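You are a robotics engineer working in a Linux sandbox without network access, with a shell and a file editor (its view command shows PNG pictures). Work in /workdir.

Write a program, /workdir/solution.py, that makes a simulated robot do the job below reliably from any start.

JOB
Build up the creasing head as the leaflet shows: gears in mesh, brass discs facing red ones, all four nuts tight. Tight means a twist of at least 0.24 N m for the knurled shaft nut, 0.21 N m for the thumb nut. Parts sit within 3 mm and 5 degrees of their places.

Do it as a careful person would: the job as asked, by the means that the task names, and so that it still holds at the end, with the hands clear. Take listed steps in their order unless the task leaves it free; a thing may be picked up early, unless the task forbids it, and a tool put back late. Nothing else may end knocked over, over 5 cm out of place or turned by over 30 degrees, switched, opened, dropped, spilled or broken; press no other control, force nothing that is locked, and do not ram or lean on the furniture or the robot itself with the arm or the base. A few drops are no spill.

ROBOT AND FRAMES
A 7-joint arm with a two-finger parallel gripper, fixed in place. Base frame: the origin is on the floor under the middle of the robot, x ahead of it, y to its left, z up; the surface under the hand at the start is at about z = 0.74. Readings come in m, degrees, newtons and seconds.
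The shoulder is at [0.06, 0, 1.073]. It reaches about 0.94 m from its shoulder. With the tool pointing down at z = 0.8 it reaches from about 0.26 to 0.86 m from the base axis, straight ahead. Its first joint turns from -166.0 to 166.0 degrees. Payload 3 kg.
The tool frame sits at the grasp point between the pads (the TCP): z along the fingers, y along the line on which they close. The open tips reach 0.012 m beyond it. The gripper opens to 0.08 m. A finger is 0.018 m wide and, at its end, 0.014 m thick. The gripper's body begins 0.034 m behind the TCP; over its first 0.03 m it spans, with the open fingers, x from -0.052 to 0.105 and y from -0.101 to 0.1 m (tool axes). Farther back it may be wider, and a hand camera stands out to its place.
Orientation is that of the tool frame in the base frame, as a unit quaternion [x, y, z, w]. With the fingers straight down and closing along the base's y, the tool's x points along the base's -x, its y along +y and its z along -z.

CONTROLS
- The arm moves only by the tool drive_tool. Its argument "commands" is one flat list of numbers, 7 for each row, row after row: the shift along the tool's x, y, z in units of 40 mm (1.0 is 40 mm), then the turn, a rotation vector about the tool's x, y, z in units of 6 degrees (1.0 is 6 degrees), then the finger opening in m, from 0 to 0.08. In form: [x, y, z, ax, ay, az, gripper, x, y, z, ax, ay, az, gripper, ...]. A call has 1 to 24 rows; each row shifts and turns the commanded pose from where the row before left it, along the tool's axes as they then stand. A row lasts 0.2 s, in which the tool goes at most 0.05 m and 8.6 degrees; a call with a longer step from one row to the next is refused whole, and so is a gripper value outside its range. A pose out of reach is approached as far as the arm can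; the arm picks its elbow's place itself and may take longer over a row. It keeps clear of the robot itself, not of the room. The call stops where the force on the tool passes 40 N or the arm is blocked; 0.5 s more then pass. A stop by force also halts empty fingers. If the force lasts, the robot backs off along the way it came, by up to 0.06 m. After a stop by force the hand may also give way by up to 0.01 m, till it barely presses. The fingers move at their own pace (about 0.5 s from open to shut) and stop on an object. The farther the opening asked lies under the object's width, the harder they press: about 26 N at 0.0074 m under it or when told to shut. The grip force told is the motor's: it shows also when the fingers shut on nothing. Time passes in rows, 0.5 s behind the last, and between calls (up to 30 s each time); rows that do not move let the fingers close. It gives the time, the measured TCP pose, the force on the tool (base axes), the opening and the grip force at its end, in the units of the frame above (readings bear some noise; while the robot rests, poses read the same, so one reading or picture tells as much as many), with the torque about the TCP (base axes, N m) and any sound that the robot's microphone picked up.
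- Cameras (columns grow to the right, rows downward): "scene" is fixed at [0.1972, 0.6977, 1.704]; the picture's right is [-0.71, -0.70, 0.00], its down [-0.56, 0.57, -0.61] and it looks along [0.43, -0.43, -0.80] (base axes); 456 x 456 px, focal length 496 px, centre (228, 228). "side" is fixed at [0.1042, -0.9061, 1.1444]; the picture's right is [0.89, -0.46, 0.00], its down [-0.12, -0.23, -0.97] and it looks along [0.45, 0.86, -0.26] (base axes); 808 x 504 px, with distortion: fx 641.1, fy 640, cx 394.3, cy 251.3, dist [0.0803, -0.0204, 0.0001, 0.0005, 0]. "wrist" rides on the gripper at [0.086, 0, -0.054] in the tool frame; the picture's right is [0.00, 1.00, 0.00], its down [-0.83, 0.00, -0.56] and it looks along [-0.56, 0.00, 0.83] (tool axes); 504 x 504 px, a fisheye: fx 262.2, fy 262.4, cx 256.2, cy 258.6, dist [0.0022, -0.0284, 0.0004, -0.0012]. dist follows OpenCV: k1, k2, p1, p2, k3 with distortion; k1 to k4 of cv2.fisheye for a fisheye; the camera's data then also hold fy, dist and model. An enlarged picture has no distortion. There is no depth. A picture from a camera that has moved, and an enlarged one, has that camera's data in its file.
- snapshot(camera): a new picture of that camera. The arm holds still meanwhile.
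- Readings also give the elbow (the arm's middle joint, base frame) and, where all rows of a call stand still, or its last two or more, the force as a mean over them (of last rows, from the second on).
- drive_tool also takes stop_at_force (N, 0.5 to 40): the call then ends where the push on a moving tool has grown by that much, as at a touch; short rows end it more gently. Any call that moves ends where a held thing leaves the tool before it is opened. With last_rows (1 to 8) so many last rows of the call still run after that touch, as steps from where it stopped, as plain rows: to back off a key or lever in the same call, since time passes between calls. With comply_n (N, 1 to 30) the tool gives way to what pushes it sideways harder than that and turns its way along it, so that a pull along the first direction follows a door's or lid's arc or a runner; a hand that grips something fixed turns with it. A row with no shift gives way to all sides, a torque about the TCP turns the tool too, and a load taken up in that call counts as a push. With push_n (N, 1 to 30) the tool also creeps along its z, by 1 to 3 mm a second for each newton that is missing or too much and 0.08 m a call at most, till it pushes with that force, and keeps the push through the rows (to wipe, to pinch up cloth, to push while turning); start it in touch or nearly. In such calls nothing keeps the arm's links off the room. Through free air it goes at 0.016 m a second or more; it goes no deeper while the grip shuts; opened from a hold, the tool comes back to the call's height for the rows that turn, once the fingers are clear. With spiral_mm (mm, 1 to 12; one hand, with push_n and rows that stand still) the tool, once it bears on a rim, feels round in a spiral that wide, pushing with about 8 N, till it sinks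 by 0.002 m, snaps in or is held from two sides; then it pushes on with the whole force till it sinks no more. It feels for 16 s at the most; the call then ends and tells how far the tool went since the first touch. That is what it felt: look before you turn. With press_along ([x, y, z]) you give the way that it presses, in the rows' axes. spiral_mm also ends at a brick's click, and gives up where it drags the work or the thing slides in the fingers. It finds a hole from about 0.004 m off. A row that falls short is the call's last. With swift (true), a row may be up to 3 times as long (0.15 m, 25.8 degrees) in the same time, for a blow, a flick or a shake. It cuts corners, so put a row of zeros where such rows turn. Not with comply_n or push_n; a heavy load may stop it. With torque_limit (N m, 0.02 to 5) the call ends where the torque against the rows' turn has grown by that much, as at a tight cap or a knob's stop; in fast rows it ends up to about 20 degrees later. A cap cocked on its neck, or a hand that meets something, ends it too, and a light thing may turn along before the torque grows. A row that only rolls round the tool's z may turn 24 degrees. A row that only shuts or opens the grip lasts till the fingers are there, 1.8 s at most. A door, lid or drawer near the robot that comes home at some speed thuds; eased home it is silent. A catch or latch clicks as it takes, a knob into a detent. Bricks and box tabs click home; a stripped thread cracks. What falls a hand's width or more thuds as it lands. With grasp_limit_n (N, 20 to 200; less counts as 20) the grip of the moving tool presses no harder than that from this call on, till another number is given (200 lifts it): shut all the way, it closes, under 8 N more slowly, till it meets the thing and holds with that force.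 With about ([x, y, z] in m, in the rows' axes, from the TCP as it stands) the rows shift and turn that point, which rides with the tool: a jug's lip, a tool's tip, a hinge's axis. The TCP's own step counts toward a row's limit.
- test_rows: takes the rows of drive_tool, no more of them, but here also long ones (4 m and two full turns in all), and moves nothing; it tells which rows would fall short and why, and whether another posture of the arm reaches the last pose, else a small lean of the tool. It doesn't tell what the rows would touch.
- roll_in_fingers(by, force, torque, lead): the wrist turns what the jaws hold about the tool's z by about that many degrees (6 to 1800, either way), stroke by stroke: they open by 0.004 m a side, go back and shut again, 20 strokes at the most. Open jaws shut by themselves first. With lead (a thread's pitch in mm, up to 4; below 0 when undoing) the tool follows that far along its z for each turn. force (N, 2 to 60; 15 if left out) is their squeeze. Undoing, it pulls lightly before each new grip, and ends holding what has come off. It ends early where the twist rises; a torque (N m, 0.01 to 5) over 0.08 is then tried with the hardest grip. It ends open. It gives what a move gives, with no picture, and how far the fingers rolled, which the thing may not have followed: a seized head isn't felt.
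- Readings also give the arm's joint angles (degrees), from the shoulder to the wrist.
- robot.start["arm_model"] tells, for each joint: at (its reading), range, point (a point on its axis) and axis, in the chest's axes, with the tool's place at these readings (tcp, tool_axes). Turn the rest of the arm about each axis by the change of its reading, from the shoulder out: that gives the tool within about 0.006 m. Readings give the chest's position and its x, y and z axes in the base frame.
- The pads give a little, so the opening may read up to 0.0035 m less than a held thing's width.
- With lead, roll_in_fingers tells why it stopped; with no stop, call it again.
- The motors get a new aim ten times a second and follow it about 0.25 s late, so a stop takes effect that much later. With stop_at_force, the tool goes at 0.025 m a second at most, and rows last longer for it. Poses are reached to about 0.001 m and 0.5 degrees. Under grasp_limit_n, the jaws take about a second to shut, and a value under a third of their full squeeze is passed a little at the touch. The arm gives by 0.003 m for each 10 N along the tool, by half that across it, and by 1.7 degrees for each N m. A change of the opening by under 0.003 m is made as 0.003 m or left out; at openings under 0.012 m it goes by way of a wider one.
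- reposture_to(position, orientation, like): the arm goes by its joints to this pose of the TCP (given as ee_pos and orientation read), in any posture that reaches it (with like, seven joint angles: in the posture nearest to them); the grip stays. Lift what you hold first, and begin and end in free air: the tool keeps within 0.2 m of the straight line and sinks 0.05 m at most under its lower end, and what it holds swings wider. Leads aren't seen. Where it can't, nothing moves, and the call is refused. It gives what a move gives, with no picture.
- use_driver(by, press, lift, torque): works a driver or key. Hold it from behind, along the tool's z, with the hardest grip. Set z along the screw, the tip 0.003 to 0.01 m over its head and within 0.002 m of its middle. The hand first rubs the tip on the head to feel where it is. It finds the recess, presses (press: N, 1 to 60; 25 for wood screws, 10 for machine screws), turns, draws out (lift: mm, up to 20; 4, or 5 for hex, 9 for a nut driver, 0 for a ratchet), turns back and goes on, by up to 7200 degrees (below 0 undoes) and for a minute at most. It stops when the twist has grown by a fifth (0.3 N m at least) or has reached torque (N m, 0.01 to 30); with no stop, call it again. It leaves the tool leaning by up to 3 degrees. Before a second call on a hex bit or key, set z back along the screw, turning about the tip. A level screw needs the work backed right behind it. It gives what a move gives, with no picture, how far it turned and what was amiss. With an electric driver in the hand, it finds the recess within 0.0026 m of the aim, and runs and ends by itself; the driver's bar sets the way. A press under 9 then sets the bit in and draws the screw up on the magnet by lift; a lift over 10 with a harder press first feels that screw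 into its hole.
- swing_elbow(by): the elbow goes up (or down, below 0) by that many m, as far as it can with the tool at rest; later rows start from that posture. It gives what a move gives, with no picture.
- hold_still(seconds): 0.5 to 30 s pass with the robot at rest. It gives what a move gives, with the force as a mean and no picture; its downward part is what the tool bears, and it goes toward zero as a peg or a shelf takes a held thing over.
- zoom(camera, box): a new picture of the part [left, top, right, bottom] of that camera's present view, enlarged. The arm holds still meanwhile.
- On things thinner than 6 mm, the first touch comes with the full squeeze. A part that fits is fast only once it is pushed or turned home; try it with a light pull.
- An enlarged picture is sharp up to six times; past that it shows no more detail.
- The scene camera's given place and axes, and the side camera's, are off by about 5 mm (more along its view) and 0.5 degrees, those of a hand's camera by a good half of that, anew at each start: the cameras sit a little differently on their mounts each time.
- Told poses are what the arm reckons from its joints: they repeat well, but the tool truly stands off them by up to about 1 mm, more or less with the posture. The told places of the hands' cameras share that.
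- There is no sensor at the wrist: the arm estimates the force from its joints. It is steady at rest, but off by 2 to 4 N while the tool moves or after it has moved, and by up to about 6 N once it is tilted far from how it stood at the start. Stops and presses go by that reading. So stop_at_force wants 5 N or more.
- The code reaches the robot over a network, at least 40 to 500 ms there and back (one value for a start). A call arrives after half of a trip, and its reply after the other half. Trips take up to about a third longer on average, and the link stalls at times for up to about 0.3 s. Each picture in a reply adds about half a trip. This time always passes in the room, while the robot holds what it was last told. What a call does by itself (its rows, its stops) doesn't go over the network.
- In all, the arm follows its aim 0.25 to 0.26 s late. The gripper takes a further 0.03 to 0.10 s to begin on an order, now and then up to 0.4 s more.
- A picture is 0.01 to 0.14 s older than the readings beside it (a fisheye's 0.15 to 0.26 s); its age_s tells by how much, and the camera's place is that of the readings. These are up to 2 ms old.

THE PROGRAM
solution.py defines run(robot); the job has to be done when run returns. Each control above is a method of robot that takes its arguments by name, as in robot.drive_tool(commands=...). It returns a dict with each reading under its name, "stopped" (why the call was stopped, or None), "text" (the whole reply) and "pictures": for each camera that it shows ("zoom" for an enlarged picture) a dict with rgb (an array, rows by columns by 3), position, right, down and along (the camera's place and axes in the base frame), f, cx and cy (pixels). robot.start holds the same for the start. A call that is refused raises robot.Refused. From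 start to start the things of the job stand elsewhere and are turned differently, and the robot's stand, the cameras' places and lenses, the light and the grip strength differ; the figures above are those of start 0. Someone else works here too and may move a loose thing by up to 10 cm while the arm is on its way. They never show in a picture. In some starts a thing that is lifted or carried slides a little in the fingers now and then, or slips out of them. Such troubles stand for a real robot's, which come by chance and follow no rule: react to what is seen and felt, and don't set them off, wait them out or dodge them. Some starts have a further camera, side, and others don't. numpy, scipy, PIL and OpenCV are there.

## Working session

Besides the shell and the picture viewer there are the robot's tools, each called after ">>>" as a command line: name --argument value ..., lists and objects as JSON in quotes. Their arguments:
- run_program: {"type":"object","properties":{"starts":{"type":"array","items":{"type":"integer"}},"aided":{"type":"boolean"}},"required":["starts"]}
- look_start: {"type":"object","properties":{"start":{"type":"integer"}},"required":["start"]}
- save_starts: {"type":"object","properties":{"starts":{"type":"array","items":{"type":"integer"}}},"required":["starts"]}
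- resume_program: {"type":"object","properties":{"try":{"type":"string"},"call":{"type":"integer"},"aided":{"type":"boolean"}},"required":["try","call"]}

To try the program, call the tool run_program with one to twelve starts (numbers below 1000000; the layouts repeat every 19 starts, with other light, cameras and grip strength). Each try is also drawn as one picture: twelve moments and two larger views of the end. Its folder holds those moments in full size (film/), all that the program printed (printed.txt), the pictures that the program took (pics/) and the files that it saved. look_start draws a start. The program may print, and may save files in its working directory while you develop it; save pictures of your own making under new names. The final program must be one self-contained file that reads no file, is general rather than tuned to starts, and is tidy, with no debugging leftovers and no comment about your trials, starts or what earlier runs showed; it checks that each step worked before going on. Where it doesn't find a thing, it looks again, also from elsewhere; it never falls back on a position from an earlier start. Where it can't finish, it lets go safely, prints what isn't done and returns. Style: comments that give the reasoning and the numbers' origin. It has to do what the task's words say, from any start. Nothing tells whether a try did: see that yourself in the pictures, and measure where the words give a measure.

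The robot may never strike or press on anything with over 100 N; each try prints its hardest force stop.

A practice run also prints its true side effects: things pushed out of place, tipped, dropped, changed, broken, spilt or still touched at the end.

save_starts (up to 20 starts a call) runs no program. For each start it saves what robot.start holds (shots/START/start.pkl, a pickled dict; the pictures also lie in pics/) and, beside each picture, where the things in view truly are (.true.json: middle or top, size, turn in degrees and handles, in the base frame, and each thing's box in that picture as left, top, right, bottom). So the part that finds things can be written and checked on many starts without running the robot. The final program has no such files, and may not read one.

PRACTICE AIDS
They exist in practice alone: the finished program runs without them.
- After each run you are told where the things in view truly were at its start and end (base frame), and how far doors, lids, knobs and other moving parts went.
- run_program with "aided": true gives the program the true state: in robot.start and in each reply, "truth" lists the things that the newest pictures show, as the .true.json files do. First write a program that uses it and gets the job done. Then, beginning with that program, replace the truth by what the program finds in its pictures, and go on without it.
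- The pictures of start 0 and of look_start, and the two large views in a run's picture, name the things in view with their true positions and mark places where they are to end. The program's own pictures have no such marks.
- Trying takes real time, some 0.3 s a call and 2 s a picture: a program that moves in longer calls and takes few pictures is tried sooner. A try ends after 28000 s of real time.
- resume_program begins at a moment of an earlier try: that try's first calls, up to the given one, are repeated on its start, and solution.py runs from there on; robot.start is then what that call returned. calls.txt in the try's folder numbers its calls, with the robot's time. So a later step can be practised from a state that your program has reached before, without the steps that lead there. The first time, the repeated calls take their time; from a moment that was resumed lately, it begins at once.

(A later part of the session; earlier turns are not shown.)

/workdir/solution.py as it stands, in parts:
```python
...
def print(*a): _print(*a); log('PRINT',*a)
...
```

```bash
cd /workdir; cat src/d_things.py
```

```text
# ---------------------------------------------------------------- the things of the job
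class Kind:
    """A kind of part. `colour` bounds its tint, less the table's: from, to for each channel.
    `wall` is its outside from the underside up, as (radius, height) in mm."""

    def __init__(self, name, colour, wall, bore):
        self.name, self.colour, self.bore = name, colour, bore * MM
        self.radius, self.height = np.max(wall, 0) * MM
        self.profile = wall + [(bore + 1, wall[-1][1]), (bore, wall[-1][1] - 1)]


def drum(radius, height, chamfer, *between):
    return [(radius - chamfer, 0), (radius, chamfer), *between, (radius, height - chamfer), (radius - chamfer, height)]


# Sizes and tints as measured in the hand camera's pictures. Shadows change the first two
# channels by under 0.05, so they pass for none of these.
GEAR = Kind("drive gear", (-0.25, 0.03, 0.11, 0.42, -1.5, 0.9), [(27.5, 0), (27.5, 12)], 8.3)
BLUE = Kind("short blue spacer", (-2, -0.15, 0.38, 2, -3, 2), drum(14, 12, 0.6), 8.3)
YELLOW = Kind("long yellow spacer", (-0.05, 0.4, -3, -0.55, -3, 2), drum(14, 28, 0.6), 8.3)
GREEN = Kind("medium green spacer", (-2, -0.3, -2, -0.12, -3, 2), drum(14, 20, 0.6), 8.3)
BRASS = Kind("brass disc", (-0.03, 0.4, -1.1, -0.22, -3, 2), drum(22, 14, 0.5, (22, 5), (24.4, 7.3), (22, 9)), 8.3)
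RED = Kind("red disc", (0.45, 3, -0.3, 0.5, -3, 2), drum(24.4, 14, 0.5, (24.4, 4.5), (21.5, 7), (24.4, 9.5)), 8.3)
SHAFT_NUT = Kind("shaft nut", (-0.2, 0.03, 0.05, 0.4, -1.0, 1.0), drum(16.9, 14, 1), 6.1)
THUMB_NUT = Kind("thumb nut", (-0.3, 0.08, 0.07, 0.5, -4, -0.45), drum(13.9, 14, 1), 4.3)
BAR = Kind("bridge bar", (-0.7, -0.2, -0.1, 0.25, -3, 2), [(15, 0), (15, 12)], 5)
TOOTH, TOOTH_FLANK, GEAR_GROOVE = 18.0, MM * np.array([(22.3, 2.1), (27.5, 0.65)]), 19.5 * MM
BAR_HOLES = MM * np.array([(-92, 6), (-25, 6), (25, 6), (92, 6)])
RINGS = (GEAR, BLUE, YELLOW, GREEN, BRASS, RED, SHAFT_NUT, THUMB_NUT)
BAR_HALF = 110 * MM
PAPER, LEAFLET_HALF, LEAFLET_HEIGHT, LEAFLET_LEAN = (-0.12, 0.06, 0.06, 0.3, -0.05, 1.0), 0.215, 0.31, np.radians(30)

# The base, in its own frame: y along the row of uprights towards the yellow label, x away
# from the labels, z up from the table.
PLATE_HALF, PLATE_RIM, PLATE_TOP = MM * np.array([50.1, 115.1]), 12.5 * MM, 15.3 * MM
TAB_HALF, TAB_TOP = MM * np.array([11, 138]), 8 * MM
LABEL_X, LABEL_Y = MM * np.array([-46.15, -33.85]), MM * np.array([6.85, 43.2])
WASHER_RADIUS, WASHER_RIM, WASHER_TOP, STACK_TOP = 14 * MM, 18.1 * MM, 20 * MM, 134 * MM
SHAFT_Y, SHAFT_RADIUS, SHAFT_TIP, SHAFT_TOP = 25 * MM, 8 * MM, 3.5 * MM, 174 * MM
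POST_Y, POST_RADIUS, POST_TOP = 92 * MM, 8.7 * MM, 158.8 * MM
STUD_RADIUS, STUD_TIP, STUD_TOP = 4 * MM, 2.8 * MM, 186 * MM


@dataclass(eq=False)
class Part:
    """A loose part: the middle of its underside, and how far off that may be. `yaw` is the bar's
    direction, or the way in which a fallen ring's axis leans by `lean` degrees."""
    kind: Kind
    place: np.ndarray
    doubt: float
    yaw: float = 0.0
    lean: float = 0.0

    @property
    def height(self):
        return max(self.kind.height, 2 * self.kind.radius * np.sin(np.radians(self.lean)))

    @property
    def axis(self):
        return turn("z", self.yaw) @ turn("y", self.lean) @ UP


class Frame:
    """A place on the table and a direction."""

    def __init__(self, origin, yaw):
        self.origin, self.yaw, self.axes = np.array(origin, float), yaw, turn("z", yaw)

    def at(self, x, y, z):
        return self.origin + np.stack(np.broadcast_arrays(x, y, z), -1) @ self.axes.T

    def local(self, points):
        return (points - self.origin) @ self.axes


class Base(Frame):
    def hides(self, eye, points, stack_top, plate):
        """Which points are behind the uprights as seen from `eye`, or in line with the plate."""
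        eye, points = self.local(eye), self.local(points)
        rays = points - eye
        hidden = np.zeros(points.shape[:-1], bool)
        for z in (0.0, PLATE_TOP) if plate else ():
            foot = np.abs(eye + rays * ((z - eye[2]) / rays[..., 2:]))[..., :2] - 2 * MM
            hidden |= np.all(foot < PLATE_HALF, -1) | np.all(foot < TAB_HALF, -1)
        columns = [(POST_Y, POST_RADIUS + 1 * MM, STUD_TOP), (SHAFT_Y, SHAFT_RADIUS, SHAFT_TOP),
                   (SHAFT_Y, RED.radius + 1 * MM, stack_top)]
        flat = rays[..., :2]
        for y, radius, top in columns:
            for side in (-1, 1):
                offset = np.array([0, side * y]) - eye[:2]
                share = flat @ offset / np.maximum(np.sum(flat ** 2, -1), 1e-9)
                share = np.clip(share, np.maximum((top - eye[2]) / rays[..., 2], 0), 1)
                hidden |= np.linalg.norm(flat * share[..., None] - offset, axis=-1) < radius + 2 * MM
        return hidden


def floor_grid(x, y, z):
    gx, gy = np.meshgrid(x, y, indexing="ij")
    return np.stack([gx, gy, np.full_like(gx, z)], -1)


def hand_hides(eye, points, place, axes, opening):
    """Which points the palm or a finger covers in the hand camera's picture."""
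    eye, rays = (eye - place) @ axes, (points - eye) @ axes
    back = np.maximum(-rays[..., 0], 1e-6)
    hidden = eye[2] + rays[..., 2] * (eye[0] - 23 * MM) / back < -30 * MM
    for x in np.linspace(-12, 12, 5) * MM:
        y, z = (eye[k] + rays[..., k] * (eye[0] - x) / back for k in (1, 2))
        outside = np.abs(y) - opening / 2
        hidden |= (z < 14 * MM) & (outside > -5 * MM) & (outside < np.clip(24 * MM - z, 17 * MM, 31 * MM))
    return hidden


def likeness(colour, tints):
    """0 to 1: how well the tints lie within the colour's bounds, with soft borders."""
    low, high = np.array(colour[::2], np.float32), np.array(colour[1::2], np.float32)
    inside = np.minimum(tints - low, high - tints) / np.float32([0.06, 0.06, 0.3])
    return np.clip(inside.min(-1) + 0.5, 0, 1)


def annulus(inner, outer, step):
    reach = np.arange(-np.ceil(outer / step), np.ceil(outer / step) + 1) * step
    radius = np.hypot(*np.meshgrid(reach, reach))
    return np.clip(np.minimum(radius - inner, outer - radius) / step + 0.5, 0, 1)


class Plan:
    """A picture redrawn as seen from straight above, in tints less the table's own."""
    STEP = 2 * MM
    LEVEL = 7 * MM      # half the height of most parts: there they show in place from any side

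    def __init__(self, view, middle, half, hides):
        self.view = view
        span = np.arange(-half, half, self.STEP)
        self.grid = floor_grid(middle[0] + span, middle[1] + span, middle[2] + self.LEVEL)
        rgb, seen = view.colours(self.grid)
        rays = unit(self.grid - view.eye)
        self.seen = seen & (rays @ view.axes[2] > 0.56) & (rays[..., 2] < -0.36) & ~hides(self.grid)
        self.tints = cv2.GaussianBlur(tint(rgb), (0, 0), 0.6)
        # The table fills most of the picture below the hand; its light varies from place to place.
        steep = self.seen & (rays[..., 2] < -0.7)
        self.usual = usual = np.median(self.tints[steep if steep.any() else self.seen], 0)
        table = np.float32(self.seen & self.like_table(self.tints - usual, 0.07))
        share = cv2.blur(table, (61, 61))[..., None]
        self.tints -= (cv2.blur(self.tints * table[..., None], (61, 61)) + 0.01 * usual) / (share + 0.01)
        self.table = self.seen & self.like_table(self.tints, 0.06)

    @staticmethod
    def like_table(tints, slack):
        return np.all(np.abs(tints[..., :2]) < slack, -1) & (np.abs(tints[..., 2]) < 0.7)

    def at(self, points):
        """Which of the points are in view, and which of them are bare table."""
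        cells = np.rint((points - self.grid[0, 0])[..., :2] / self.STEP).astype(int)
        inside = np.all((cells >= 0) & (cells < len(self.grid)), -1)
        cells = tuple(np.moveaxis(cells * inside[..., None], -1, 0))
        return self.seen[cells] & inside, self.table[cells] & inside

    def mean(self, values, kernel, window=np.s_[:, :]):
        """The mean over the kernel's seen cells, and their share."""
        seen, kernel = np.float32(self.seen[window]), np.float32(kernel / kernel.sum())
        share = cv2.filter2D(seen, -1, kernel, borderType=cv2.BORDER_CONSTANT)
        total = cv2.filter2D(values[window] * seen, -1, kernel, borderType=cv2.BORDER_CONSTANT)
        return total / np.maximum(share, 0.05), share

    def match(self, kind, like, cell):
        """Slides the ring's outline, drawn out as its height shows from here, round a cell.
        Gives the best score and the ring's place."""
        slant = (self.grid[cell] - self.view.eye)[:2] / (self.view.eye[2] - self.grid[cell][2])
        foot, top = -self.LEVEL * slant, (kind.height - self.LEVEL) * slant
        size = int((kind.radius + np.linalg.norm(top)) / self.STEP) + 6
        offsets = floor_grid(*[np.arange(-size, size + 1) * self.STEP] * 2, 0.0)[..., :2]
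        share = np.clip((offsets - foot) @ (top - foot) / max(np.sum((top - foot) ** 2), 1e-9), 0, 1)
        out = np.linalg.norm(offsets - foot - share[..., None] * (top - foot), axis=-1) - kind.radius
        body = (out < -2 * MM) & (np.linalg.norm(offsets - top, axis=-1) > kind.bore + 1 * MM)
        rim = (out > 2 * MM) & (out < 7 * MM)
        window = tuple(slice(max(c - size - 10, 0), c + size + 11) for c in cell)
        inner, seen = self.mean(like, body, window)
        outer, seen_rim = self.mean(self.table, rim, window)
        score = inner * outer * np.clip(seen / 0.8, 0, 1) * np.clip(seen_rim / 0.6, 0, 1)
        score = cv2.GaussianBlur(score, (0, 0), 0.8)
        score *= np.linalg.norm(self.grid[window] - self.grid[cell], axis=-1) < 20 * MM
        best = np.unravel_index(np.argmax(score), score.shape)
        return score[best], self.grid[window][best] - self.LEVEL * UP

    def doubt(self, place, score):
        """About how far off a place found in this picture is: a pixel's span, more if it fits badly."""
        ray = place - self.view.eye
        return (ray @ ray / -ray[2] / self.view.focal[0] + 0.5 * MM) / score ** 2

    def patches(self, kind):
        """How like the kind each cell is, and the cells where a patch of about its size stands out."""
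        like = likeness(kind.colour, self.tints)
        inner, share = self.mean(like, annulus(kind.bore, 0.9 * kind.radius, self.STEP))
        outer, _ = self.mean(like, annulus(kind.radius + 2 * MM, kind.radius + 8 * MM, self.STEP))
        rough = cv2.GaussianBlur((inner - outer) * np.clip(share / 0.7, 0, 1), (0, 0), 0.8)
        cells = np.argwhere((rough == cv2.dilate(rough, np.ones((15, 15)))) & (rough > 0.35))
        return like, sorted(map(tuple, cells), key=lambda cell: -rough[cell])

    def rings(self):
        """The rings in view: patches of a kind's colour and outline, with bare table round them."""
        found = []
        for kind in RINGS:
            like, cells = self.patches(kind)
            for cell in cells:
                score, place = self.match(kind, like, cell)
                if score > 0.6:
                    found.append(Part(kind, place, self.doubt(place, score)))
        return distinct(found)

    def bars(self):
        """The bar, if all of it is in view."""
        like = np.uint8((likeness(BAR.colour, self.tints) > 0.5) & self.seen)
        count, labels, stats, _ = cv2.connectedComponentsWithStats(like)
        found = []
        for label in np.flatnonzero(stats[1:count, 4] * self.STEP ** 2 > 0.8 * BAR_HALF * 2 * BAR.radius) + 1:
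            points = self.grid[labels == label]
            middle = points.mean(0)
            along, across = np.linalg.svd(points - middle, full_matrices=False)[2][:2]
            ends, sides = (np.percentile((points - middle) @ way, [0.3, 99.7]) for way in (along, across))
            if abs(np.ptp(ends) - 2 * BAR_HALF - 5 * MM) < 15 * MM and np.ptp(sides) < 55 * MM:
                place = middle + ends.mean() * along - self.LEVEL * UP
                found.append(Part(BAR, place, self.doubt(place, 0.8), np.degrees(np.arctan2(along[1], along[0]))))
        return found


def distinct(parts):
    """Of parts found at one place, the surest."""
    kept = []
    for part in sorted(parts, key=lambda part: part.doubt):
        if all(distance(part.place, other.place) > 0.7 * (part.kind.radius + other.kind.radius)
               for other in kept):
            kept.append(part)
    return kept


def on_leaflet(along, up):
    """Points on the leaflet's face, in its own frame: an A3 sheet that leans back by 30 degrees."""
    along, up = np.broadcast_arrays(along, up)
    return np.stack([up * np.sin(LEAFLET_LEAN), along, up * np.cos(LEAFLET_LEAN)], -1).reshape(-1, 3)


def leaflet_hides(leaflet, eye, points):
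    """Which points lie under the leaflet and its stand, or behind it, with 12 mm to spare.
    That holds for its foot too, where a strip of white paper could pass for a steel nut."""
    x, y, _ = np.moveaxis(leaflet.local(points), -1, 0)
    face = leaflet.axes @ turn("y", np.degrees(LEAFLET_LEAN))
    eye, rays = (eye - leaflet.origin) @ face, (points - eye) @ face
    share = -eye[0] / np.where(np.abs(rays[..., :1]) > 1e-9, rays[..., :1], 1e-9)
    _, along, up = np.moveaxis(eye + share * rays, -1, 0)
    half = LEAFLET_HALF + 12 * MM
    behind = (np.abs(along) < half) & (up < LEAFLET_HEIGHT + 12 * MM) & (np.abs(share[..., 0] - 0.5) < 0.5)
    return behind | (x > -12 * MM) & (np.abs(y) < half)


def find_leaflet(plans, base):
    """The leaflet's frame, or None: where white paper lies just inside its edges and not outside."""
    def border(inset):
        half, low = LEAFLET_HALF - inset, np.linspace(0.02, 0.18, 7)
        return np.concatenate([on_leaflet(np.linspace(-half, half, 14), inset),
                               on_leaflet(-half, low), on_leaflet(half, low)])

    strips = np.concatenate([border(inset * MM) for inset in (4, 12, -4, -12)])
    best, score = np.array([0.2, 0.0, 0.0]), 0.0
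    for span, step in (((0.12, 0.51, 24), (0.012, 0.015, 4)), ((0.012, 0.021, 4), (0.003, 0.003, 1))):
        tries = np.stack(np.meshgrid(*[np.arange(-s, s + d / 2, d) for s, d in zip(span, step)]), -1)
        tries = tries.reshape(-1, 3) + best
        points = base.at(*tries.T[:2], 0)[:, None] + strips @ turn("z", base.yaw + tries[:, 2:]).swapaxes(1, 2)
        white, count = np.zeros(points.shape[:2]), np.zeros(points.shape[:2])
        for plan in plans:
            rgb, seen = plan.view.colours(points)
            white += seen * likeness(PAPER, tint(rgb) - plan.usual)
            count += seen
        inside, outside = np.split(white / np.maximum(count, 1), 2, 1)
        scores = inside.mean(1) - outside.mean(1)
        best, score = tries[np.argmax(scores)], scores.max()
    return Frame(base.at(*best[:2], 0), base.yaw + best[2]) if score > 0.3 else None
```

```bash
cd /workdir; cat src/e_bench.py
```

```text
# ---------------------------------------------------------------- room for the hand
LEAST_ROOM = -2.5 * MM      # in the tightest spots, half of the margins may be given up
NO_WAY = -1.0               # the room at a pose that the arm is not known to reach
TILTS = (-26, 42)           # between these, the hand clears the table when the fingertips touch it
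FRONT_STEP = 5 * MM
FRONT_X, FRONT_Y = np.arange(-0.4, -0.08, FRONT_STEP), np.arange(-0.4, 0.4, FRONT_STEP)


def column(foot, radius, low, high):
    """Points on an upright cylinder, under 6 mm apart round it and 12 mm apart along it."""
    angles = np.linspace(0, 2 * np.pi, int(radius / MM) + 4, endpoint=False)
    rim = foot + radius * np.stack([np.cos(angles), np.sin(angles), 0 * angles], 1)
    return (rim + np.arange(high, low, -12 * MM)[:, None, None] * UP).reshape(-1, 3)


def slab(frame, half, top):
    """Points on the upper edges of a block."""
    x, y = (np.linspace(-h, h, int(h / (3 * MM)) + 2) for h in half)
    return np.concatenate([frame.at(x, side * half[1], top) for side in (-1, 1)]
                          + [frame.at(side * half[0], y, top) for side in (-1, 1)])


@dataclass(frozen=True)
class Grasp:
    """How the hand stands at a part. In tight spots it may stay higher by `lift`, or stand
    off along the closing line by `aside`, so that one finger draws the part in. A fallen ring
    is stood up by tilting the hand on by `swing`."""
    yaw: float
    tilt: float = 0.0
    opening: float = OPEN
    lift: float = 0.0
    aside: float = 0.0
    swing: float = 0.0

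    @property
    def axes(self):
        return facing(self.yaw, self.tilt)

    @property
    def plain(self):
        return not (self.tilt or self.lift or self.aside or self.swing)

    def place(self, spot):
        """The TCP with the pads' ends round `spot` and their lowest corner just off the table."""
        _, y, z = self.axes.T
        height = -z[2] * TIP_LENGTH + np.hypot(*z[:2]) * 9 * MM + TIP_GAP + self.lift
        return spot - 6 * MM * z * [1, 1, 0] + self.aside * y + height * UP


def shallow_lift(kind):
    """The pads keep 6 mm of a part; the brass disc's rib lies 7 mm under its top."""
    return kind.height - TIP_GAP - (8.6 * MM if kind is BRASS else 6 * MM)


class Bench:
    """What is known of the table: the base, how far it is built up, the leaflet, the parts."""

    def __init__(self, base, shoulder):
        self.base, self.shoulder, self.swivel = base, shoulder, 0.0
        self.leaflet = None
        self.parts = []
        self.stack = {-1: WASHER_TOP, 1: WASHER_TOP}
        self.bridged = False
        self.blocked = []       # poses at which the arm has met something unknown
        self.bare = np.zeros((len(FRONT_X), len(FRONT_Y)), bool)

    @property
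    def front(self):
        """The table in front of the base; `bare` tells where it was last seen so."""
        return self.base.at(FRONT_X[:, None], FRONT_Y, 0)

    def take_in(self, plan):
        """Brings the list of parts up to date with a new picture."""
        found = plan.rings() + plan.bars()

        def outdated(old):
            for new in found:
                apart = distance(new.place, old.place)
                if old.kind is new.kind and (old.kind is BAR or apart < 1.5 * old.kind.radius):
                    return apart > 1.5 * new.doubt or new.doubt < 1.3 * old.doubt
            # A ring on its rim covers little ground, and a steel one mirrors the table.
            seen, bare = plan.at(column(old.place, 0.75 * old.kind.radius, 0, 1 * MM))
            return not old.lean and bare.sum() > 0.6 * len(seen)

        def within_bar(part):
            """The bar's end with its hole can pass for a nut."""
            return part.kind is not BAR and any(
                np.all(np.abs(Frame(bar.place, bar.yaw).local(part.place)) < (BAR_HALF, BAR.radius, 3 * MM))
                for bar in parts if bar.kind is BAR)

        parts = [part for part in self.parts if not outdated(part)] + found
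        self.parts = distinct([part for part in parts if not within_bar(part)])
        seen, bare = plan.at(self.front)
        self.bare[seen] = bare[seen]

    def built_up(self, part):
        """The bench at its fullest when that part's turn comes."""
        later = copy(self)
        later.parts, later.stack, later.bridged = [part], {-1: STACK_TOP, 1: STACK_TOP}, part.kind is THUMB_NUT
        return later

    def hides(self, eye, points, plate):
        hidden = self.base.hides(eye, points, max(self.stack.values()), plate)
        return hidden | leaflet_hides(self.leaflet, eye, points) if self.leaflet else hidden

    def free_spots(self, kind, near):
        """Where a part could be put down: in front of the base, within easy reach, with bare
        table all round it. The nearest come first. The bar is to lie along the base."""
        taken = ~self.bare
        for x, y, _ in self.base.local(self.loose_points()):
            taken[np.abs(FRONT_X - x) < FRONT_STEP] |= np.abs(FRONT_Y - y) < FRONT_STEP
        free = cv2.distanceTransform(np.pad(np.uint8(~taken), 1), cv2.DIST_L2, 5)[1:-1, 1:-1] * FRONT_STEP
        if kind is BAR:
            free = cv2.erode(free, np.ones((1, int(2 * (BAR_HALF - BAR.radius) / FRONT_STEP))))
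        spots, free = self.front[::3, ::3].reshape(-1, 3), free[::3, ::3].ravel() - kind.radius
        reach = np.linalg.norm((spots - self.shoulder)[:, :2], axis=1)
        good = (free > 10 * MM) & (reach > 0.36) & (reach < 0.7) & (self.base.local(spots)[:, 0] < -0.14)
        cost = np.linalg.norm(spots - near, axis=1) + 20 * np.maximum(35 * MM - free, 0)
        return spots[good][np.argsort(cost[good])]

    def loose_points(self, without=None):
        points = [np.zeros((0, 3))]
        for part in self.parts:
            if part is without:
                continue
            if part.kind is BAR:
                points.append(slab(Frame(part.place, part.yaw), (BAR_HALF, BAR.radius), BAR.height))
            else:
                points.append(column(part.place, part.kind.radius, 5 * MM, part.height))
        return np.concatenate(points)

    def obstacles(self, without=None):
        """Points on all that stands on the table. Each thing is taken as solid from its top
        down, so a pose that is free can also be reached from straight above."""
        base = self.base
        points = [self.loose_points(without), slab(base, PLATE_HALF, PLATE_TOP), slab(base, TAB_HALF, TAB_TOP)]
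        for side in (-1, 1):
            shaft, post = base.at(0, side * SHAFT_Y, 0), base.at(0, side * POST_Y, 0)
            points += [column(shaft, SHAFT_RADIUS, PLATE_TOP, SHAFT_TOP),
                       column(shaft, RED.radius, PLATE_TOP, self.stack[side]),
                       column(post, POST_RADIUS, PLATE_TOP, POST_TOP), column(post, STUD_RADIUS, POST_TOP, STUD_TOP)]
            if self.stack[side] > WASHER_TOP:
                points.append(column(shaft, GEAR.radius, WASHER_TOP, WASHER_TOP + GEAR.height))
            if self.bridged:
                points.append(column(post, THUMB_NUT.radius, POST_TOP, STUD_TOP))
        if self.bridged:
            points += [slab(base, (BAR.radius, BAR_HALF), top) for top in np.arange(POST_TOP + BAR.height, 0, -0.02)]
        if self.leaflet:
            face = on_leaflet(np.linspace(-1, 1, 31)[:, None] * LEAFLET_HALF, np.linspace(0, LEAFLET_HEIGHT, 22))
            points.append(self.leaflet.at(*face.T))
        return np.concatenate(points)

    def room(self, place, axes, opening, points, least=NO_WAY):
        """How much more room than it needs the robot has at a pose; the sum is cut short once
        that is under `least`. Fingers need 3 mm and the hand 5. A touch of the wrist or forearm
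        isn't felt, so they need 5 mm with the elbow 4 degrees to either side as well."""
        if any(np.hypot(*(place - at)[:2]) < 25 * MM and place[2] < at[2] + 5 * MM and np.sum(axes * turned) > 2.8
               for at, turned in self.blocked):
            return NO_WAY
        room = min(lowest(HAND, place, axes) - self.base.origin[2] - 6 * MM,
                   gap(HAND, place, axes, points) - 5 * MM)
        if room > least:
            room = min(room, gap(fingers(opening), place, axes, points) - 3 * MM)
        for swivel in (self.swivel - 4, self.swivel + 4):
            if room > least:
                links = posture(self.shoulder, place, axes, swivel)
                if links is None:
                    return NO_WAY
                room = min(room, gap(WRIST, *links[0], points) - 5 * MM, gap(FOREARM, *links[1], points) - 5 * MM)
        return room

    def yaws(self, place, usual, step=7.5):
        """The yaws that the last joint allows there (-209..119 degrees, less a margin), in steps
        from the usual one, the nearest first."""
        bearing = np.degrees(np.arctan2(*(place - self.shoulder)[1::-1]))
        yaws = usual + step * np.arange(-int(360 / step), int(360 / step) + 1)
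        return sorted(yaws[(yaws > bearing - 105) & (yaws < bearing + 195)], key=lambda yaw: abs(yaw - usual))

    def roomiest(self, groups, spot):
        """Goes through groups of grasps, the most wanted first, till one has 3 mm of room to
        spare. A later group has to be clearly better. Gives the grasp, or None, and its room."""
        points = self.obstacles()
        best, most = None, LEAST_ROOM
        for group in groups:
            least = most + (1 * MM if best else 0)
            for grasp in group:
                room = self.room(grasp.place(spot), grasp.axes, grasp.opening, points, least)
                if room > least:
                    best, most, least = grasp, room, room + 0.2 * MM
                    if room > 3 * MM:
                        return best, most
            if most > 0.5 * MM and (best.plain or best.swing):
                break
        return best, most

    def righting(self, part, opening):
        """Grasps across a fallen ring from which tilting the hand stands it up, the least tilted
        first. A ring that is let go leaning by under 27 degrees drops on its face: even the
        tallest topples only from 45 on."""
        grasps, tilts = [], sorted(range(TILTS[0], TILTS[1] + 1, 4), key=abs)
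        for yaw, tilt in product(self.yaws(part.place, part.yaw, 180), tilts):
            level = wrap(tilt - part.lean * np.cos(np.radians(yaw - part.yaw)) - 10, 180) + 10
            end = np.clip(level, *TILTS)
            if abs(level - end) < 27:
                grasps.append(Grasp(yaw, tilt, opening, swing=end - tilt))
        return sorted(grasps, key=lambda grasp: abs(grasp.tilt) + abs(grasp.tilt + grasp.swing) - 2 * abs(grasp.swing))

    def grasp(self, part):
        """The best way to take a part: upright and deep if that can be done."""
        kind = part.kind
        if kind is BAR or part.lean > 45:
            yaws = self.yaws(part.place, part.yaw, 180 if kind is BAR else 90)
        else:
            yaws = self.yaws(part.place, self.base.yaw + 90)
        openings = [min(2 * kind.radius + extra, OPEN) for extra in (16 * MM, 9 * MM)]
        shallow, aside = shallow_lift(kind), OPEN / 2 - kind.radius - 6.5 * MM

        def groups():
            if part.lean:
                yield from ([grasp] for grasp in self.righting(part, openings[0]))
            for lift, asides in ((0, [0]), (shallow, [0]), (shallow, [-aside, aside])):
                for tilt in range(0, 45, 4):
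                    yield [Grasp(yaw, sign * tilt, opening, lift, off) for off in asides
                           for opening in ([OPEN] if off else openings)
                           for yaw in yaws for sign in ((1, -1) if tilt else (1,))]

        return self.roomiest(groups(), part.place)

    def drag(self, part):
        """For a part that the fingers cannot get round: a trail of (grasp, shift) on which a
        fingertip on its top draws it to, or towards, a place where it can be taken. Or None."""
        kind, points = part.kind, self.obstacles(without=part)
        if kind is BAR:
            yaws, takes = (self.yaws(part.place, part.yaw + turned, 180) for turned in (90, 0))
            tips, swerves = [(OPEN, 0)], [0]
            body = [-BAR_HALF, BAR_HALF, -BAR.radius, BAR.radius, -0.03, 0.03, 0]
        else:
            yaws, takes = (self.yaws(part.place, self.base.yaw, step) for step in (7.5, 15))
            # Standing 10 mm off the part's middle gains reach, and does not yet tip it.
            tips = [(0, 0)] + [(OPEN, side * (FINGERTIP + off)) for off in (0, 10 * MM) for side in (-1, 1)]
            swerves = [0, -3, 3]
            body = [-kind.radius, kind.radius, -kind.radius, kind.radius, -0.03, 0.03, kind.radius]
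        tilts, wide = sorted(range(-36, 37, 4), key=abs), min(2 * kind.radius + 16 * MM, OPEN)

        def room(grasp, by, least=LEAST_ROOM):
            return min(self.room(grasp.place(part.place + by), grasp.axes, grasp.opening, points, least), 3 * MM)

        def leeway(by):
            return min(gap(np.array([body]), part.place + by, turn("z", part.yaw), points), 4 * MM)

        def trail(touch, shifts):
            """The hand swerves on the way as it has to, and goes till it would get cramped."""
            steps, least = [(touch, np.zeros(3))], min(room(touch, 0), 0) - 0.3 * MM
            for by in shifts:
                touch = max((replace(touch, yaw=touch.yaw + swerve, tilt=touch.tilt + lean)
                             for swerve in swerves for lean in (0, -2, 2)), key=lambda grasp: room(grasp, by))
                if room(touch, by) < max(least, LEAST_ROOM):
                    break
                steps.append((touch, by))
            return steps

        touches = [Grasp(yaw, tilt, opening, part.height - TIP_GAP, aside)
                   for tilt in tilts for opening, aside in tips for yaw in yaws]
        touches = sorted(touches, key=lambda touch: -room(touch, 0))[:4]
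        touches = [touch for touch in touches if room(touch, 0) > LEAST_ROOM]
        if not touches:
            return None
        upright = [Grasp(yaw, 0, wide) for yaw in takes]
        askew = [Grasp(yaw, tilt, wide, shallow_lift(kind)) for tilt in tilts[:9] for yaw in takes]
        lengths, best, least = np.arange(5, 121, 5)[:, None] * MM, None, np.inf
        for grasps, wanted in ((upright, 2 * MM), (askew, -0.5 * MM)):
            for way in turn("z", self.base.yaw + np.arange(0, 360, 15)[:, None])[:, :, 0]:
                shifts = list(takewhile(lambda by: leeway(by) > leeway(0) - 0.5 * MM, lengths * way))
                count = next((count for count in range(4, len(shifts) + 1, 2)
                              if any(room(grasp, shifts[count - 1], wanted) > wanted for grasp in grasps)), 0)
                steps = max((trail(touch, shifts[:count]) for touch in touches), key=len)
                # A step that is left for a further drag counts as ten.
                cost = count + 10 * (count + 1 - len(steps))
                if len(steps) > 2 and cost < least:
                    best, least = steps, cost
            if least <= len(lengths):
                break
        return best
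```

```bash
cd /workdir; cat src/f_arm.py src/g_shapes.py src/h_base.py
```

```text
# ---------------------------------------------------------------- moving and looking
class Arm:
    """Drives the tool to poses given as place, yaw and tilt. Rows are relative, so it keeps
    track of the pose, and takes it anew from each picture and after each stop."""

    def __init__(self, robot):
        self.robot, self.reading = robot, robot.start
        self.lens = robot.start["pictures"]["wrist"]
        self.mount = np.zeros(6)
        self.opening = OPEN
        self.shoulder = np.add(robot.start["arm_model"]["point"][1], robot.start["chest position"])
        self.seats = []
        self.take_reading()
        self.take_pose(View(self.lens))

    def take_reading(self):
        self.place = np.array(self.reading["ee_pos"], float)
        self.axes = Rotation.from_quat(self.reading["orientation"]).as_matrix()

    def take_pose(self, view):
        """The camera's told pose is steadier than the tool's. The mean over all pictures of how
        the two differ is the camera's seat on the hand, and with it one gives the other."""
        self.take_reading()
        self.seats.append(np.vstack([view.told_eye - self.place, view.told_axes]) @ self.axes)
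        seat = np.mean(self.seats, 0)
        self.seat = seat[0], Rotation.from_matrix(seat[1:]).as_matrix()
        self.axes = view.told_axes.T @ self.seat[1]
        self.place = view.told_eye - self.axes @ self.seat[0]

    def view_from(self, place, axes):
        """The hand camera as it would stand with the tool at that pose."""
        right, down, along = self.seat[1] @ axes.T
        told = dict(self.lens, position=place + axes @ self.seat[0], right=right, down=down, along=along)
        return View(told, self.mount)

    def bearing(self, place):
        return np.degrees(np.arctan2(*(place - self.shoulder)[1::-1]))

    @property
    def yaw(self):
        """The yaw as the last joint has it: within 180 degrees of its range's middle."""
        middle = self.bearing(self.place) + 45
        return middle + wrap(np.degrees(np.arctan2(-self.axes[0, 1], self.axes[1, 1])) - middle)

    @property
    def tilt(self):
        return np.degrees(np.arctan2(self.axes[2, 0], -self.axes[2, 2]))

    def chain(self, angles):
        """For these joint angles: the elbow's swivel, as posture() takes it, how the tool is turned
        from its pose in the arm's model, and its place."""
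        model, turned, shift, pivots = self.robot.start["arm_model"], np.eye(3), np.zeros(3), []
        for at, point, axis, angle in zip(model["at"], model["point"], model["axis"], angles):
            pivots.append(turned @ point + shift)
            step = Rotation.from_rotvec(unit(turned @ axis) * (angle - at), degrees=True).as_matrix()
            turned, shift = step @ turned, step @ (shift - pivots[-1]) + pivots[-1]
        elbow, line = pivots[3] - pivots[1], unit(pivots[4] - pivots[1])
        up = unit(UP - line[2] * line)
        swivel = np.arctan2(elbow @ cross(line, up), elbow @ up)
        return np.array([swivel, *turned.ravel(), *(turned @ model["tcp"] + shift)])

    @property
    def swivel(self):
        return np.degrees(self.chain(self.reading["joint angles"])[0])

    @property
    def hand(self):
        return self.place, self.axes, self.opening

    @property
    def width(self):
        return self.reading["gripper_width"]

    @property
    def twist(self):
        return self.reading["torque"][2]

    def follow(self, poses, **options):
        """Goes through (place, axes, opening), a row each. Tells whether it got to the end."""
        for first in range(0, len(poses), 24):
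            rows = []
            for place, axes, self.opening in poses[first:first + 24]:
                spin = Rotation.from_matrix(self.axes.T @ axes).as_rotvec(degrees=True)
                rows += [*(place - self.place) @ self.axes / 0.04, *spin / 6, self.opening]
                self.place, self.axes = np.array(place, float), axes
            self.reading = self.robot.drive_tool(commands=[round(float(v), 6) for v in rows], **options)
            if self.reading["stopped"] or any("out of reach" in key for key in self.reading):
                self.take_reading()
                return False
        return True

    def path(self, place, yaw, tilt, step):
        """Poses on the way, curved round the shoulder so that all of them are within reach."""
        def polar(point):
            return [np.hypot(*(point - self.shoulder)[:2]), self.bearing(point), point[2]]

        start, end = np.array([*polar(self.place), self.yaw, self.tilt]), np.array([*polar(place), yaw, tilt])
        change = end - start
        length = np.linalg.norm([change[0], np.radians(change[1]) * max(start[0], end[0]), change[2]])
        count = int(max(length / step, np.hypot(*change[3:]) / 8.0)) + 1
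        return [(self.shoulder * [1, 1, 0] + turn("z", bearing) @ [radius, 0, z], facing(*angles))
                for radius, bearing, z, *angles in start + change * np.arange(1, count + 1)[:, None] / count]

    def move(self, place, yaw=None, tilt=None, opening=None, step=0.048, **options):
        yaw, tilt = self.yaw if yaw is None else yaw, self.tilt if tilt is None else tilt
        opening = self.opening if opening is None else opening
        return self.follow([(*pose, opening) for pose in self.path(place, yaw, tilt, step)], **options)

    def shift(self, by, step=0.048, **options):
        """A straight move that leaves the tool's axes as they are. After a touch, the robot keeps
        its aim on that line, even if the tool has been pushed aside."""
        start, axes, count = self.place, self.axes, int(np.linalg.norm(by) / step) + 1
        arrived = self.follow([(start + by * (k + 1) / count, axes, self.opening) for k in range(count)], **options)
        if "on the row's line" in str(self.reading["stopped"]):
            self.place, self.axes = start + (self.place - start) @ unit(by) * unit(by), axes
        return arrived

    def grip(self, opening):
        self.follow([(self.place, self.axes, opening)])

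    def roll(self, degrees, **options):
        """Turns about the tool's z, clockwise as seen from above, in rows of 24 degrees at most."""
        count = int(abs(degrees) / 23.9) + 1
        turns = turn("z", degrees * np.arange(1, count + 1)[:, None] / count)
        return self.follow([(self.place, self.axes @ turned, self.opening) for turned in turns], **options)

    def lift_elbow(self):
        """Brings the elbow to its highest place, from which it drifts as the arm moves about.
        There, joint 3 stands at 0 and joint 1 at about the tool's bearing."""
        angles, bearing = np.array(self.reading["joint angles"], float), self.bearing(self.place)
        wanted = np.array([0.0, *self.chain(angles)[1:]])
        guess = [bearing, angles[1] * np.cos(np.radians(angles[0] - bearing)), 0.0, *angles[3:]]
        like = least_squares(lambda tried: self.chain(tried) - wanted, guess).x
        # Halfway between the two postures the tool dips, so it starts higher by as much.
        dip = wanted[-1] - self.chain((angles + like) / 2)[-1]
        if dip > 5 * MM:
            self.shift(min(dip, 0.05) * UP)
        with suppress(self.robot.Refused):
            self.reading = self.robot.reposture_to(position=list(self.reading["ee_pos"]), like=like.tolist(),
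                                                   orientation=list(self.reading["orientation"]))
        self.take_reading()

    def rest(self):
        """Lets the readings settle."""
        self.reading = self.robot.hold_still(seconds=0.5)

    def look(self, points=None):
        """A picture from the hand camera: all of its view, or enlarged round the points."""
        time.sleep(0.3)     # its pictures are up to 0.26 s old
        if points is None:
            picture = self.robot.snapshot(camera="wrist")["pictures"]["wrist"]
        else:
            pixels = self.view_from(self.place, self.axes).project(np.array(points))
            pixels = np.clip(pixels[pixels[:, 0] > -1e3].reshape(-1, 2), 0, 504)
            middle = (pixels.min(0) + pixels.max(0)) / 2 if len(pixels) else np.full(2, 252.0)
            # Under 84 of the 504 px (six times) nothing is gained.
            half = min(np.abs(pixels - middle).max(initial=39) + 3, 252)
            middle = np.clip(middle, half, 504 - half)
            box = [int(v) for v in (*(middle - half), *(middle + half))]
            picture = self.robot.zoom(camera="wrist", box=box)["pictures"]["zoom"]
        view = View(picture, self.mount)
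        self.take_pose(view)
        return view


# ---------------------------------------------------------------- the parts' outlines
# In a part's own frame: z up from the middle of its underside, x along the bar or a gear's tooth.
def turned_outline(profile, eye, count=40):
    """What shows of a turned part. The profile lists (radius, height) from the underside's
    rim round the outside to the bore; an edge shows where a face next to it does, unless a
    higher rim covers it."""
    corners = np.array(profile) * MM
    sides = np.diff(np.vstack([corners[0] * [0, 1], corners, corners[-1] * [1, 0]]), axis=0)
    normals = unit(sides[:, ::-1] * [1, -1])
    angles = (np.arange(count) + 0.5) * 2 * np.pi / count
    radial = np.stack([np.cos(angles), np.sin(angles), 0 * angles], 1)
    outline = []
    for k, (radius, z) in enumerate(corners):
        rays = unit(eye - radius * radial - z * UP)
        shows = (normals[k:k + 2] @ [np.sum(rays * radial, 1), rays[:, 2]]).max(0) > 0.1
        for rim, level in corners[k + 1:-2]:
            if eye[2] > level:
                shows &= np.hypot(*(radius * radial + rays * (level - z) / rays[:, 2:]).T[:2]) > rim + 0.1 * MM
        outline.append(arc(z * UP, radius, angles[shows]))
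        if k and normals[k, 0] > 0.95 and sides[k, 1] > 5.5 * MM:
            outline += flanks(np.zeros(3), radius, z - sides[k, 1], z, eye, count=int(sides[k, 1] / (3 * MM)) + 1)
    return outline


def outline_of(kind, eye):
    """A part's edges as seen from `eye`."""
    round_about = np.linspace(0, 2 * np.pi, 20, endpoint=False)
    top = kind.height * UP
    if kind is BAR:
        outline = [arc(top + [x, 0, 0], radius, round_about) for x, radius in BAR_HOLES]
        for side in (-1, 1):
            x, y = np.array([BAR_HALF, 0, 0]), np.array([0, BAR.radius, 0])
            outline += [segment(top + side * y - x, top + side * y + x, side * unit(y), count=30),
                        segment(top + side * x - y, top + side * x + y, side * unit(x), count=5)]
        return outline
    outline = turned_outline(kind.profile, eye)
    if kind is GEAR:
        outline = outline[-2:] + [arc(top, GEAR_GROOVE, round_about)]
        for tooth in turn("z", np.arange(0, 360, TOOTH)[:, None]):
            for side in (-1, 1):
                root, tip = (tooth @ [radius, side * half, GEAR.height] for radius, half in TOOTH_FLANK)
                outline.append(segment(root, tip, side * tooth[:, 1], count=2))
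    return outline


@dataclass
class Sighting:
    """A part's pose as fitted, its shift (m) and its turns about x, y and z (degrees) from the
    expected one, and the share of its outline that was found."""
    place: np.ndarray
    axes: np.ndarray
    shift: np.ndarray
    turns: np.ndarray
    share: float


FIXED = (0, 0, 0.1)
ANY_TOOTH = (-9, 7.5, 1.5)
SURE = 0.4      # fits to a part that is there find over half of its outline, others under a quarter


def locate(view, kind, place, axes, shifts, turns, hides=None, frame=None):
    """Looks for a part near the pose (place, axes). `shifts` (mm, along the axes or those of
    `frame`) and `turns` each give three times from, to and step. All of these poses are tried,
    then the best is fitted, with the step as its leeway."""
    frame = axes if frame is None else frame

    def poses(off):
        return place + off[..., :3] @ frame.T, axes @ Rotation.from_euler("XYZ", off[..., 3:], degrees=True).as_matrix()

    def model(off):
        origin, turned = poses(off)
        return [(view, [(origin + points @ turned.T, tangents @ turned.T, outward @ turned.T, None)])]

    def samples(off):
        origin, turned = poses(off)
        outline = outline_of(kind, (view.eye - origin) @ turned)
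        local = [np.concatenate([edge[k] for edge in outline]) for k in range(3)]
        world = origin + local[0] @ turned.T
        shown = view.holds(view.project(world), 3)
        if hides:
            shown &= ~hides(world)
        return [values[shown] for values in local]

    ranges = np.vstack([np.array(shifts) * MM, turns])
    nothing = Sighting(place, axes, np.zeros(3), np.zeros(3), 0.0)
    points, tangents, outward = samples(np.zeros(6))
    if len(points) < 20:
        return nothing
    scale = view.focal[0] * MM / distance(place, view.eye)
    tries = np.stack(np.meshgrid(*[np.arange(low, high + step / 2, step) for low, high, step in ranges]), -1)
    tries = tries.reshape(-1, 6)
    normals = in_picture(view, model(np.zeros(6))[0][1])[1]
    origins, turned = poses(tries)
    off = tries[np.argmax(edge_scores(view, origins[:, None] + points @ turned.swapaxes(1, 2), normals, 0.4 * scale))]
    for reaches in ((1.2, 0.8), (0.6, 0.4, 0.3)):
        points, tangents, outward = samples(off)
        if len(points) < 20:
            return nothing
        off, (hits,) = fit_outlines(model, off, ranges[:, 2], np.maximum(scale * np.array(reaches), 1.5))
    return Sighting(*poses(off), off[:3], off[3:], hits.mean())


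def locate_fallen(view, kind, middle, table, hides, may_rest, axis):
    """Looks along the line of sight to `middle` for a ring that has been dropped: level, leaning or
    on its side, on the table or as high as the plate, as far as may_rest(middle, raised, leaning)
    allows. A spacer can look square from two sides, so a fit that keeps the `axis` seen before is
    preferred. Gives the part and the share of its outline that was found."""
    ray = unit(middle - view.eye)
    right = unit(cross(ray, view.axes[1]))
    frame = np.stack([right, cross(ray, right), ray], 1)
    turns = [(-6, 6, 6)] * 2 + [(-9, 4.5, 4.5) if kind is GEAR else FIXED]
    best, most = Sighting(middle, np.eye(3), np.zeros(3), np.zeros(3), 0.0), 0.0
    # The axes tried lie some 18 degrees apart, and each fit covers 9 to either side.
    for lean, count in ((0, 1), (18, 6), (36, 12), (54, 16), (72, 19), (90, 10)):
        yaws = np.arange(count) * (360 if lean < 90 else 180) / count
        rest = kind.height / 2 * np.cos(np.radians(lean)) + kind.radius * np.sin(np.radians(lean))
        for yaw, floor in product(yaws, (0, PLATE_TOP)):
            centre, leaning = view.eye + ray * (table + floor + rest - view.eye[2]) / ray[2], 0 < lean < 90
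            if may_rest(centre, floor > 0, leaning):
                axes = turn("z", yaw) @ turn("y", lean)
                axes = axes * [1, -1, -1] if axes[:, 2] @ ray > 0 else axes
                shifts = [(-7.5, 7.5, 1.25)] * 2 + [(0, 0, 3 if floor or leaning else 1)]
                seen = locate(view, kind, centre - kind.height / 2 * axes[:, 2], axes, shifts, turns, hides, frame)
                score = seen.share + 0.15 * (abs(seen.axes[:, 2] @ axis) > 0.96) - 0.05 * (floor > 0) - 0.05 * leaning
                if score > most:
                    best, most = seen, score
    centre, axis = best.place + kind.height / 2 * best.axes[:, 2], best.axes[:, 2] * np.sign(best.axes[2, 2])
    # A lean that is within 15 degrees of level or of lying makes no odds to the grasp.
    lean = np.degrees(np.arccos(min(axis[2], 1.0)))
    lean = 0.0 if lean < 15 else 90.0 if lean > 75 else lean
    part = Part(kind, centre, 1.5 * MM, np.degrees(np.arctan2(axis[1], axis[0])), lean)
    foot = centre[2] - part.height / 2
    part.place[2] = foot if foot > table + 3 * MM else table
    return part, best.share


# ---------------------------------------------------------------- finding the base
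def patches(mask, grid):
    """The middles of the mask's patches that are about as large as a label."""
    _, _, stats, middles = cv2.connectedComponentsWithStats(np.uint8(mask))
    step = grid[1, 0, 0] - grid[0, 0, 0]
    return [grid[0, 0] + step * np.array([middle[1], middle[0], 0])
            for area, middle in zip(stats[1:, 4] * step ** 2, middles[1:]) if 1e-4 <= area <= 9e-4]


def spot_base(view, table):
    """Looks for a red and a yellow label side by side at the edge of a green plate.
    Gives the share of the plate that shows green and the base, or None."""
    grid = floor_grid(np.arange(-0.3, 1.1, 0.002), np.arange(-1.0, 1.0, 0.002), table + PLATE_TOP)
    rgb, seen = view.colours(grid)
    red, blue, _ = np.moveaxis(tint(rgb), -1, 0)
    yellows = patches(seen & (blue < -0.55) & (red > 0.1) & (red < 0.5), grid)
    plate = np.meshgrid(np.linspace(-0.025, 0.04, 8), np.linspace(-0.1, 0.1, 25))
    most, best = 0.35, None
    for first in patches(seen & (red > 0.5), grid):
        for second in yellows:
            span = second - first
            if abs(np.linalg.norm(span) - 2 * SHAFT_Y) < 10 * MM:
                labels = Frame((first + second) / 2, np.degrees(np.arctan2(-span[0], span[1])))
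                base = Base(labels.at(-LABEL_X.mean(), 0, -PLATE_TOP), labels.yaw)
                rgb, shown = view.colours(base.at(*plate, PLATE_TOP))
                share = np.mean(shown & (tint(rgb)[..., 0] < -0.12) & (tint(rgb)[..., 1] < -0.05))
                if share > most:
                    most, best = share, base
    return most, best


def base_outline(base, eye):
    """The edges of the bare base: labels, plate, washers and uprights."""
    x, y, _ = base.axes.T
    round_about = np.linspace(0, 2 * np.pi, 20, endpoint=False)
    outline = []
    for side in (-1, 1):
        label = base.at(LABEL_X[:, None], side * LABEL_Y, PLATE_TOP)
        for k, out in enumerate((-1, 1)):
            outline += [segment(*label[k], out * x, LESS_RED, 12), segment(*label[:, k], out * side * y, LESS_RED, 6)]
        ends = np.array([-1, 1])
        outline += [segment(*base.at(side * PLATE_HALF[0], ends * PLATE_HALF[1], PLATE_RIM), side * x, -LESS_RED, 20),
                    segment(*base.at(ends * PLATE_HALF[0], side * PLATE_HALF[1], PLATE_RIM), side * y, -LESS_RED, 10)]
        shaft, post = base.at(0, side * SHAFT_Y, 0), base.at(0, side * POST_Y, 0)
        outline += flanks(post, POST_RADIUS, PLATE_TOP + 10 * MM, POST_TOP, eye, BRIGHTER, 16)
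        outline += flanks(shaft, SHAFT_RADIUS, PLATE_TOP, STACK_TOP - 4 * MM, eye, None, 10)
        outline += [arc(shaft + WASHER_RIM * UP, WASHER_RADIUS, round_about, -BRIGHTER),
                    arc(shaft + SHAFT_TOP * UP, SHAFT_TIP, round_about),
                    arc(post + STUD_TOP * UP, STUD_TIP, round_about),
                    arc(post + POST_TOP * UP, POST_RADIUS, round_about)]
    return outline


def calibrate(views, base, mount, height_known):
    """Fits the base's place and the hand camera's mount to pictures taken with the hand turned
    various ways. Gives both, and the share of the base's edges that were found."""
    def model(values):
        for view in views:
            view.set_mount(values[:6])
        return [(view, base_outline(Base(values[6:9], values[9]), view.eye)) for view in views]

    spread = [3 * MM] * 3 + [0.005] * 3 + [5 * MM, 5 * MM, 0.01 * MM if height_known else 2 * MM, 1.0]
    values, hits = fit_outlines(model, [*mount, *base.origin, base.yaw], spread, [10, 8, 6, 4, 3, 2, 2])
    return Base(values[6:9], values[9]), values[:6], np.concatenate(hits).mean()
```

```bash
cd /workdir; cp -r src src_bak4; cat src/[a-i]_*.py > solution.py; awk 'length>120' solution.py; python3 -m py_compile solution.py && python3 -c "import solution; print('ok')"; wc -l solution.py; grep -n "open(\|pickle\|truth\|os\.\|sys\." solution.py; python3 -m pyflakes solution.py 2>&1 | head; cp solution.py final_048.py
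```

```text
ok
2019 solution.py
python3.13: No module named pyflakes
```

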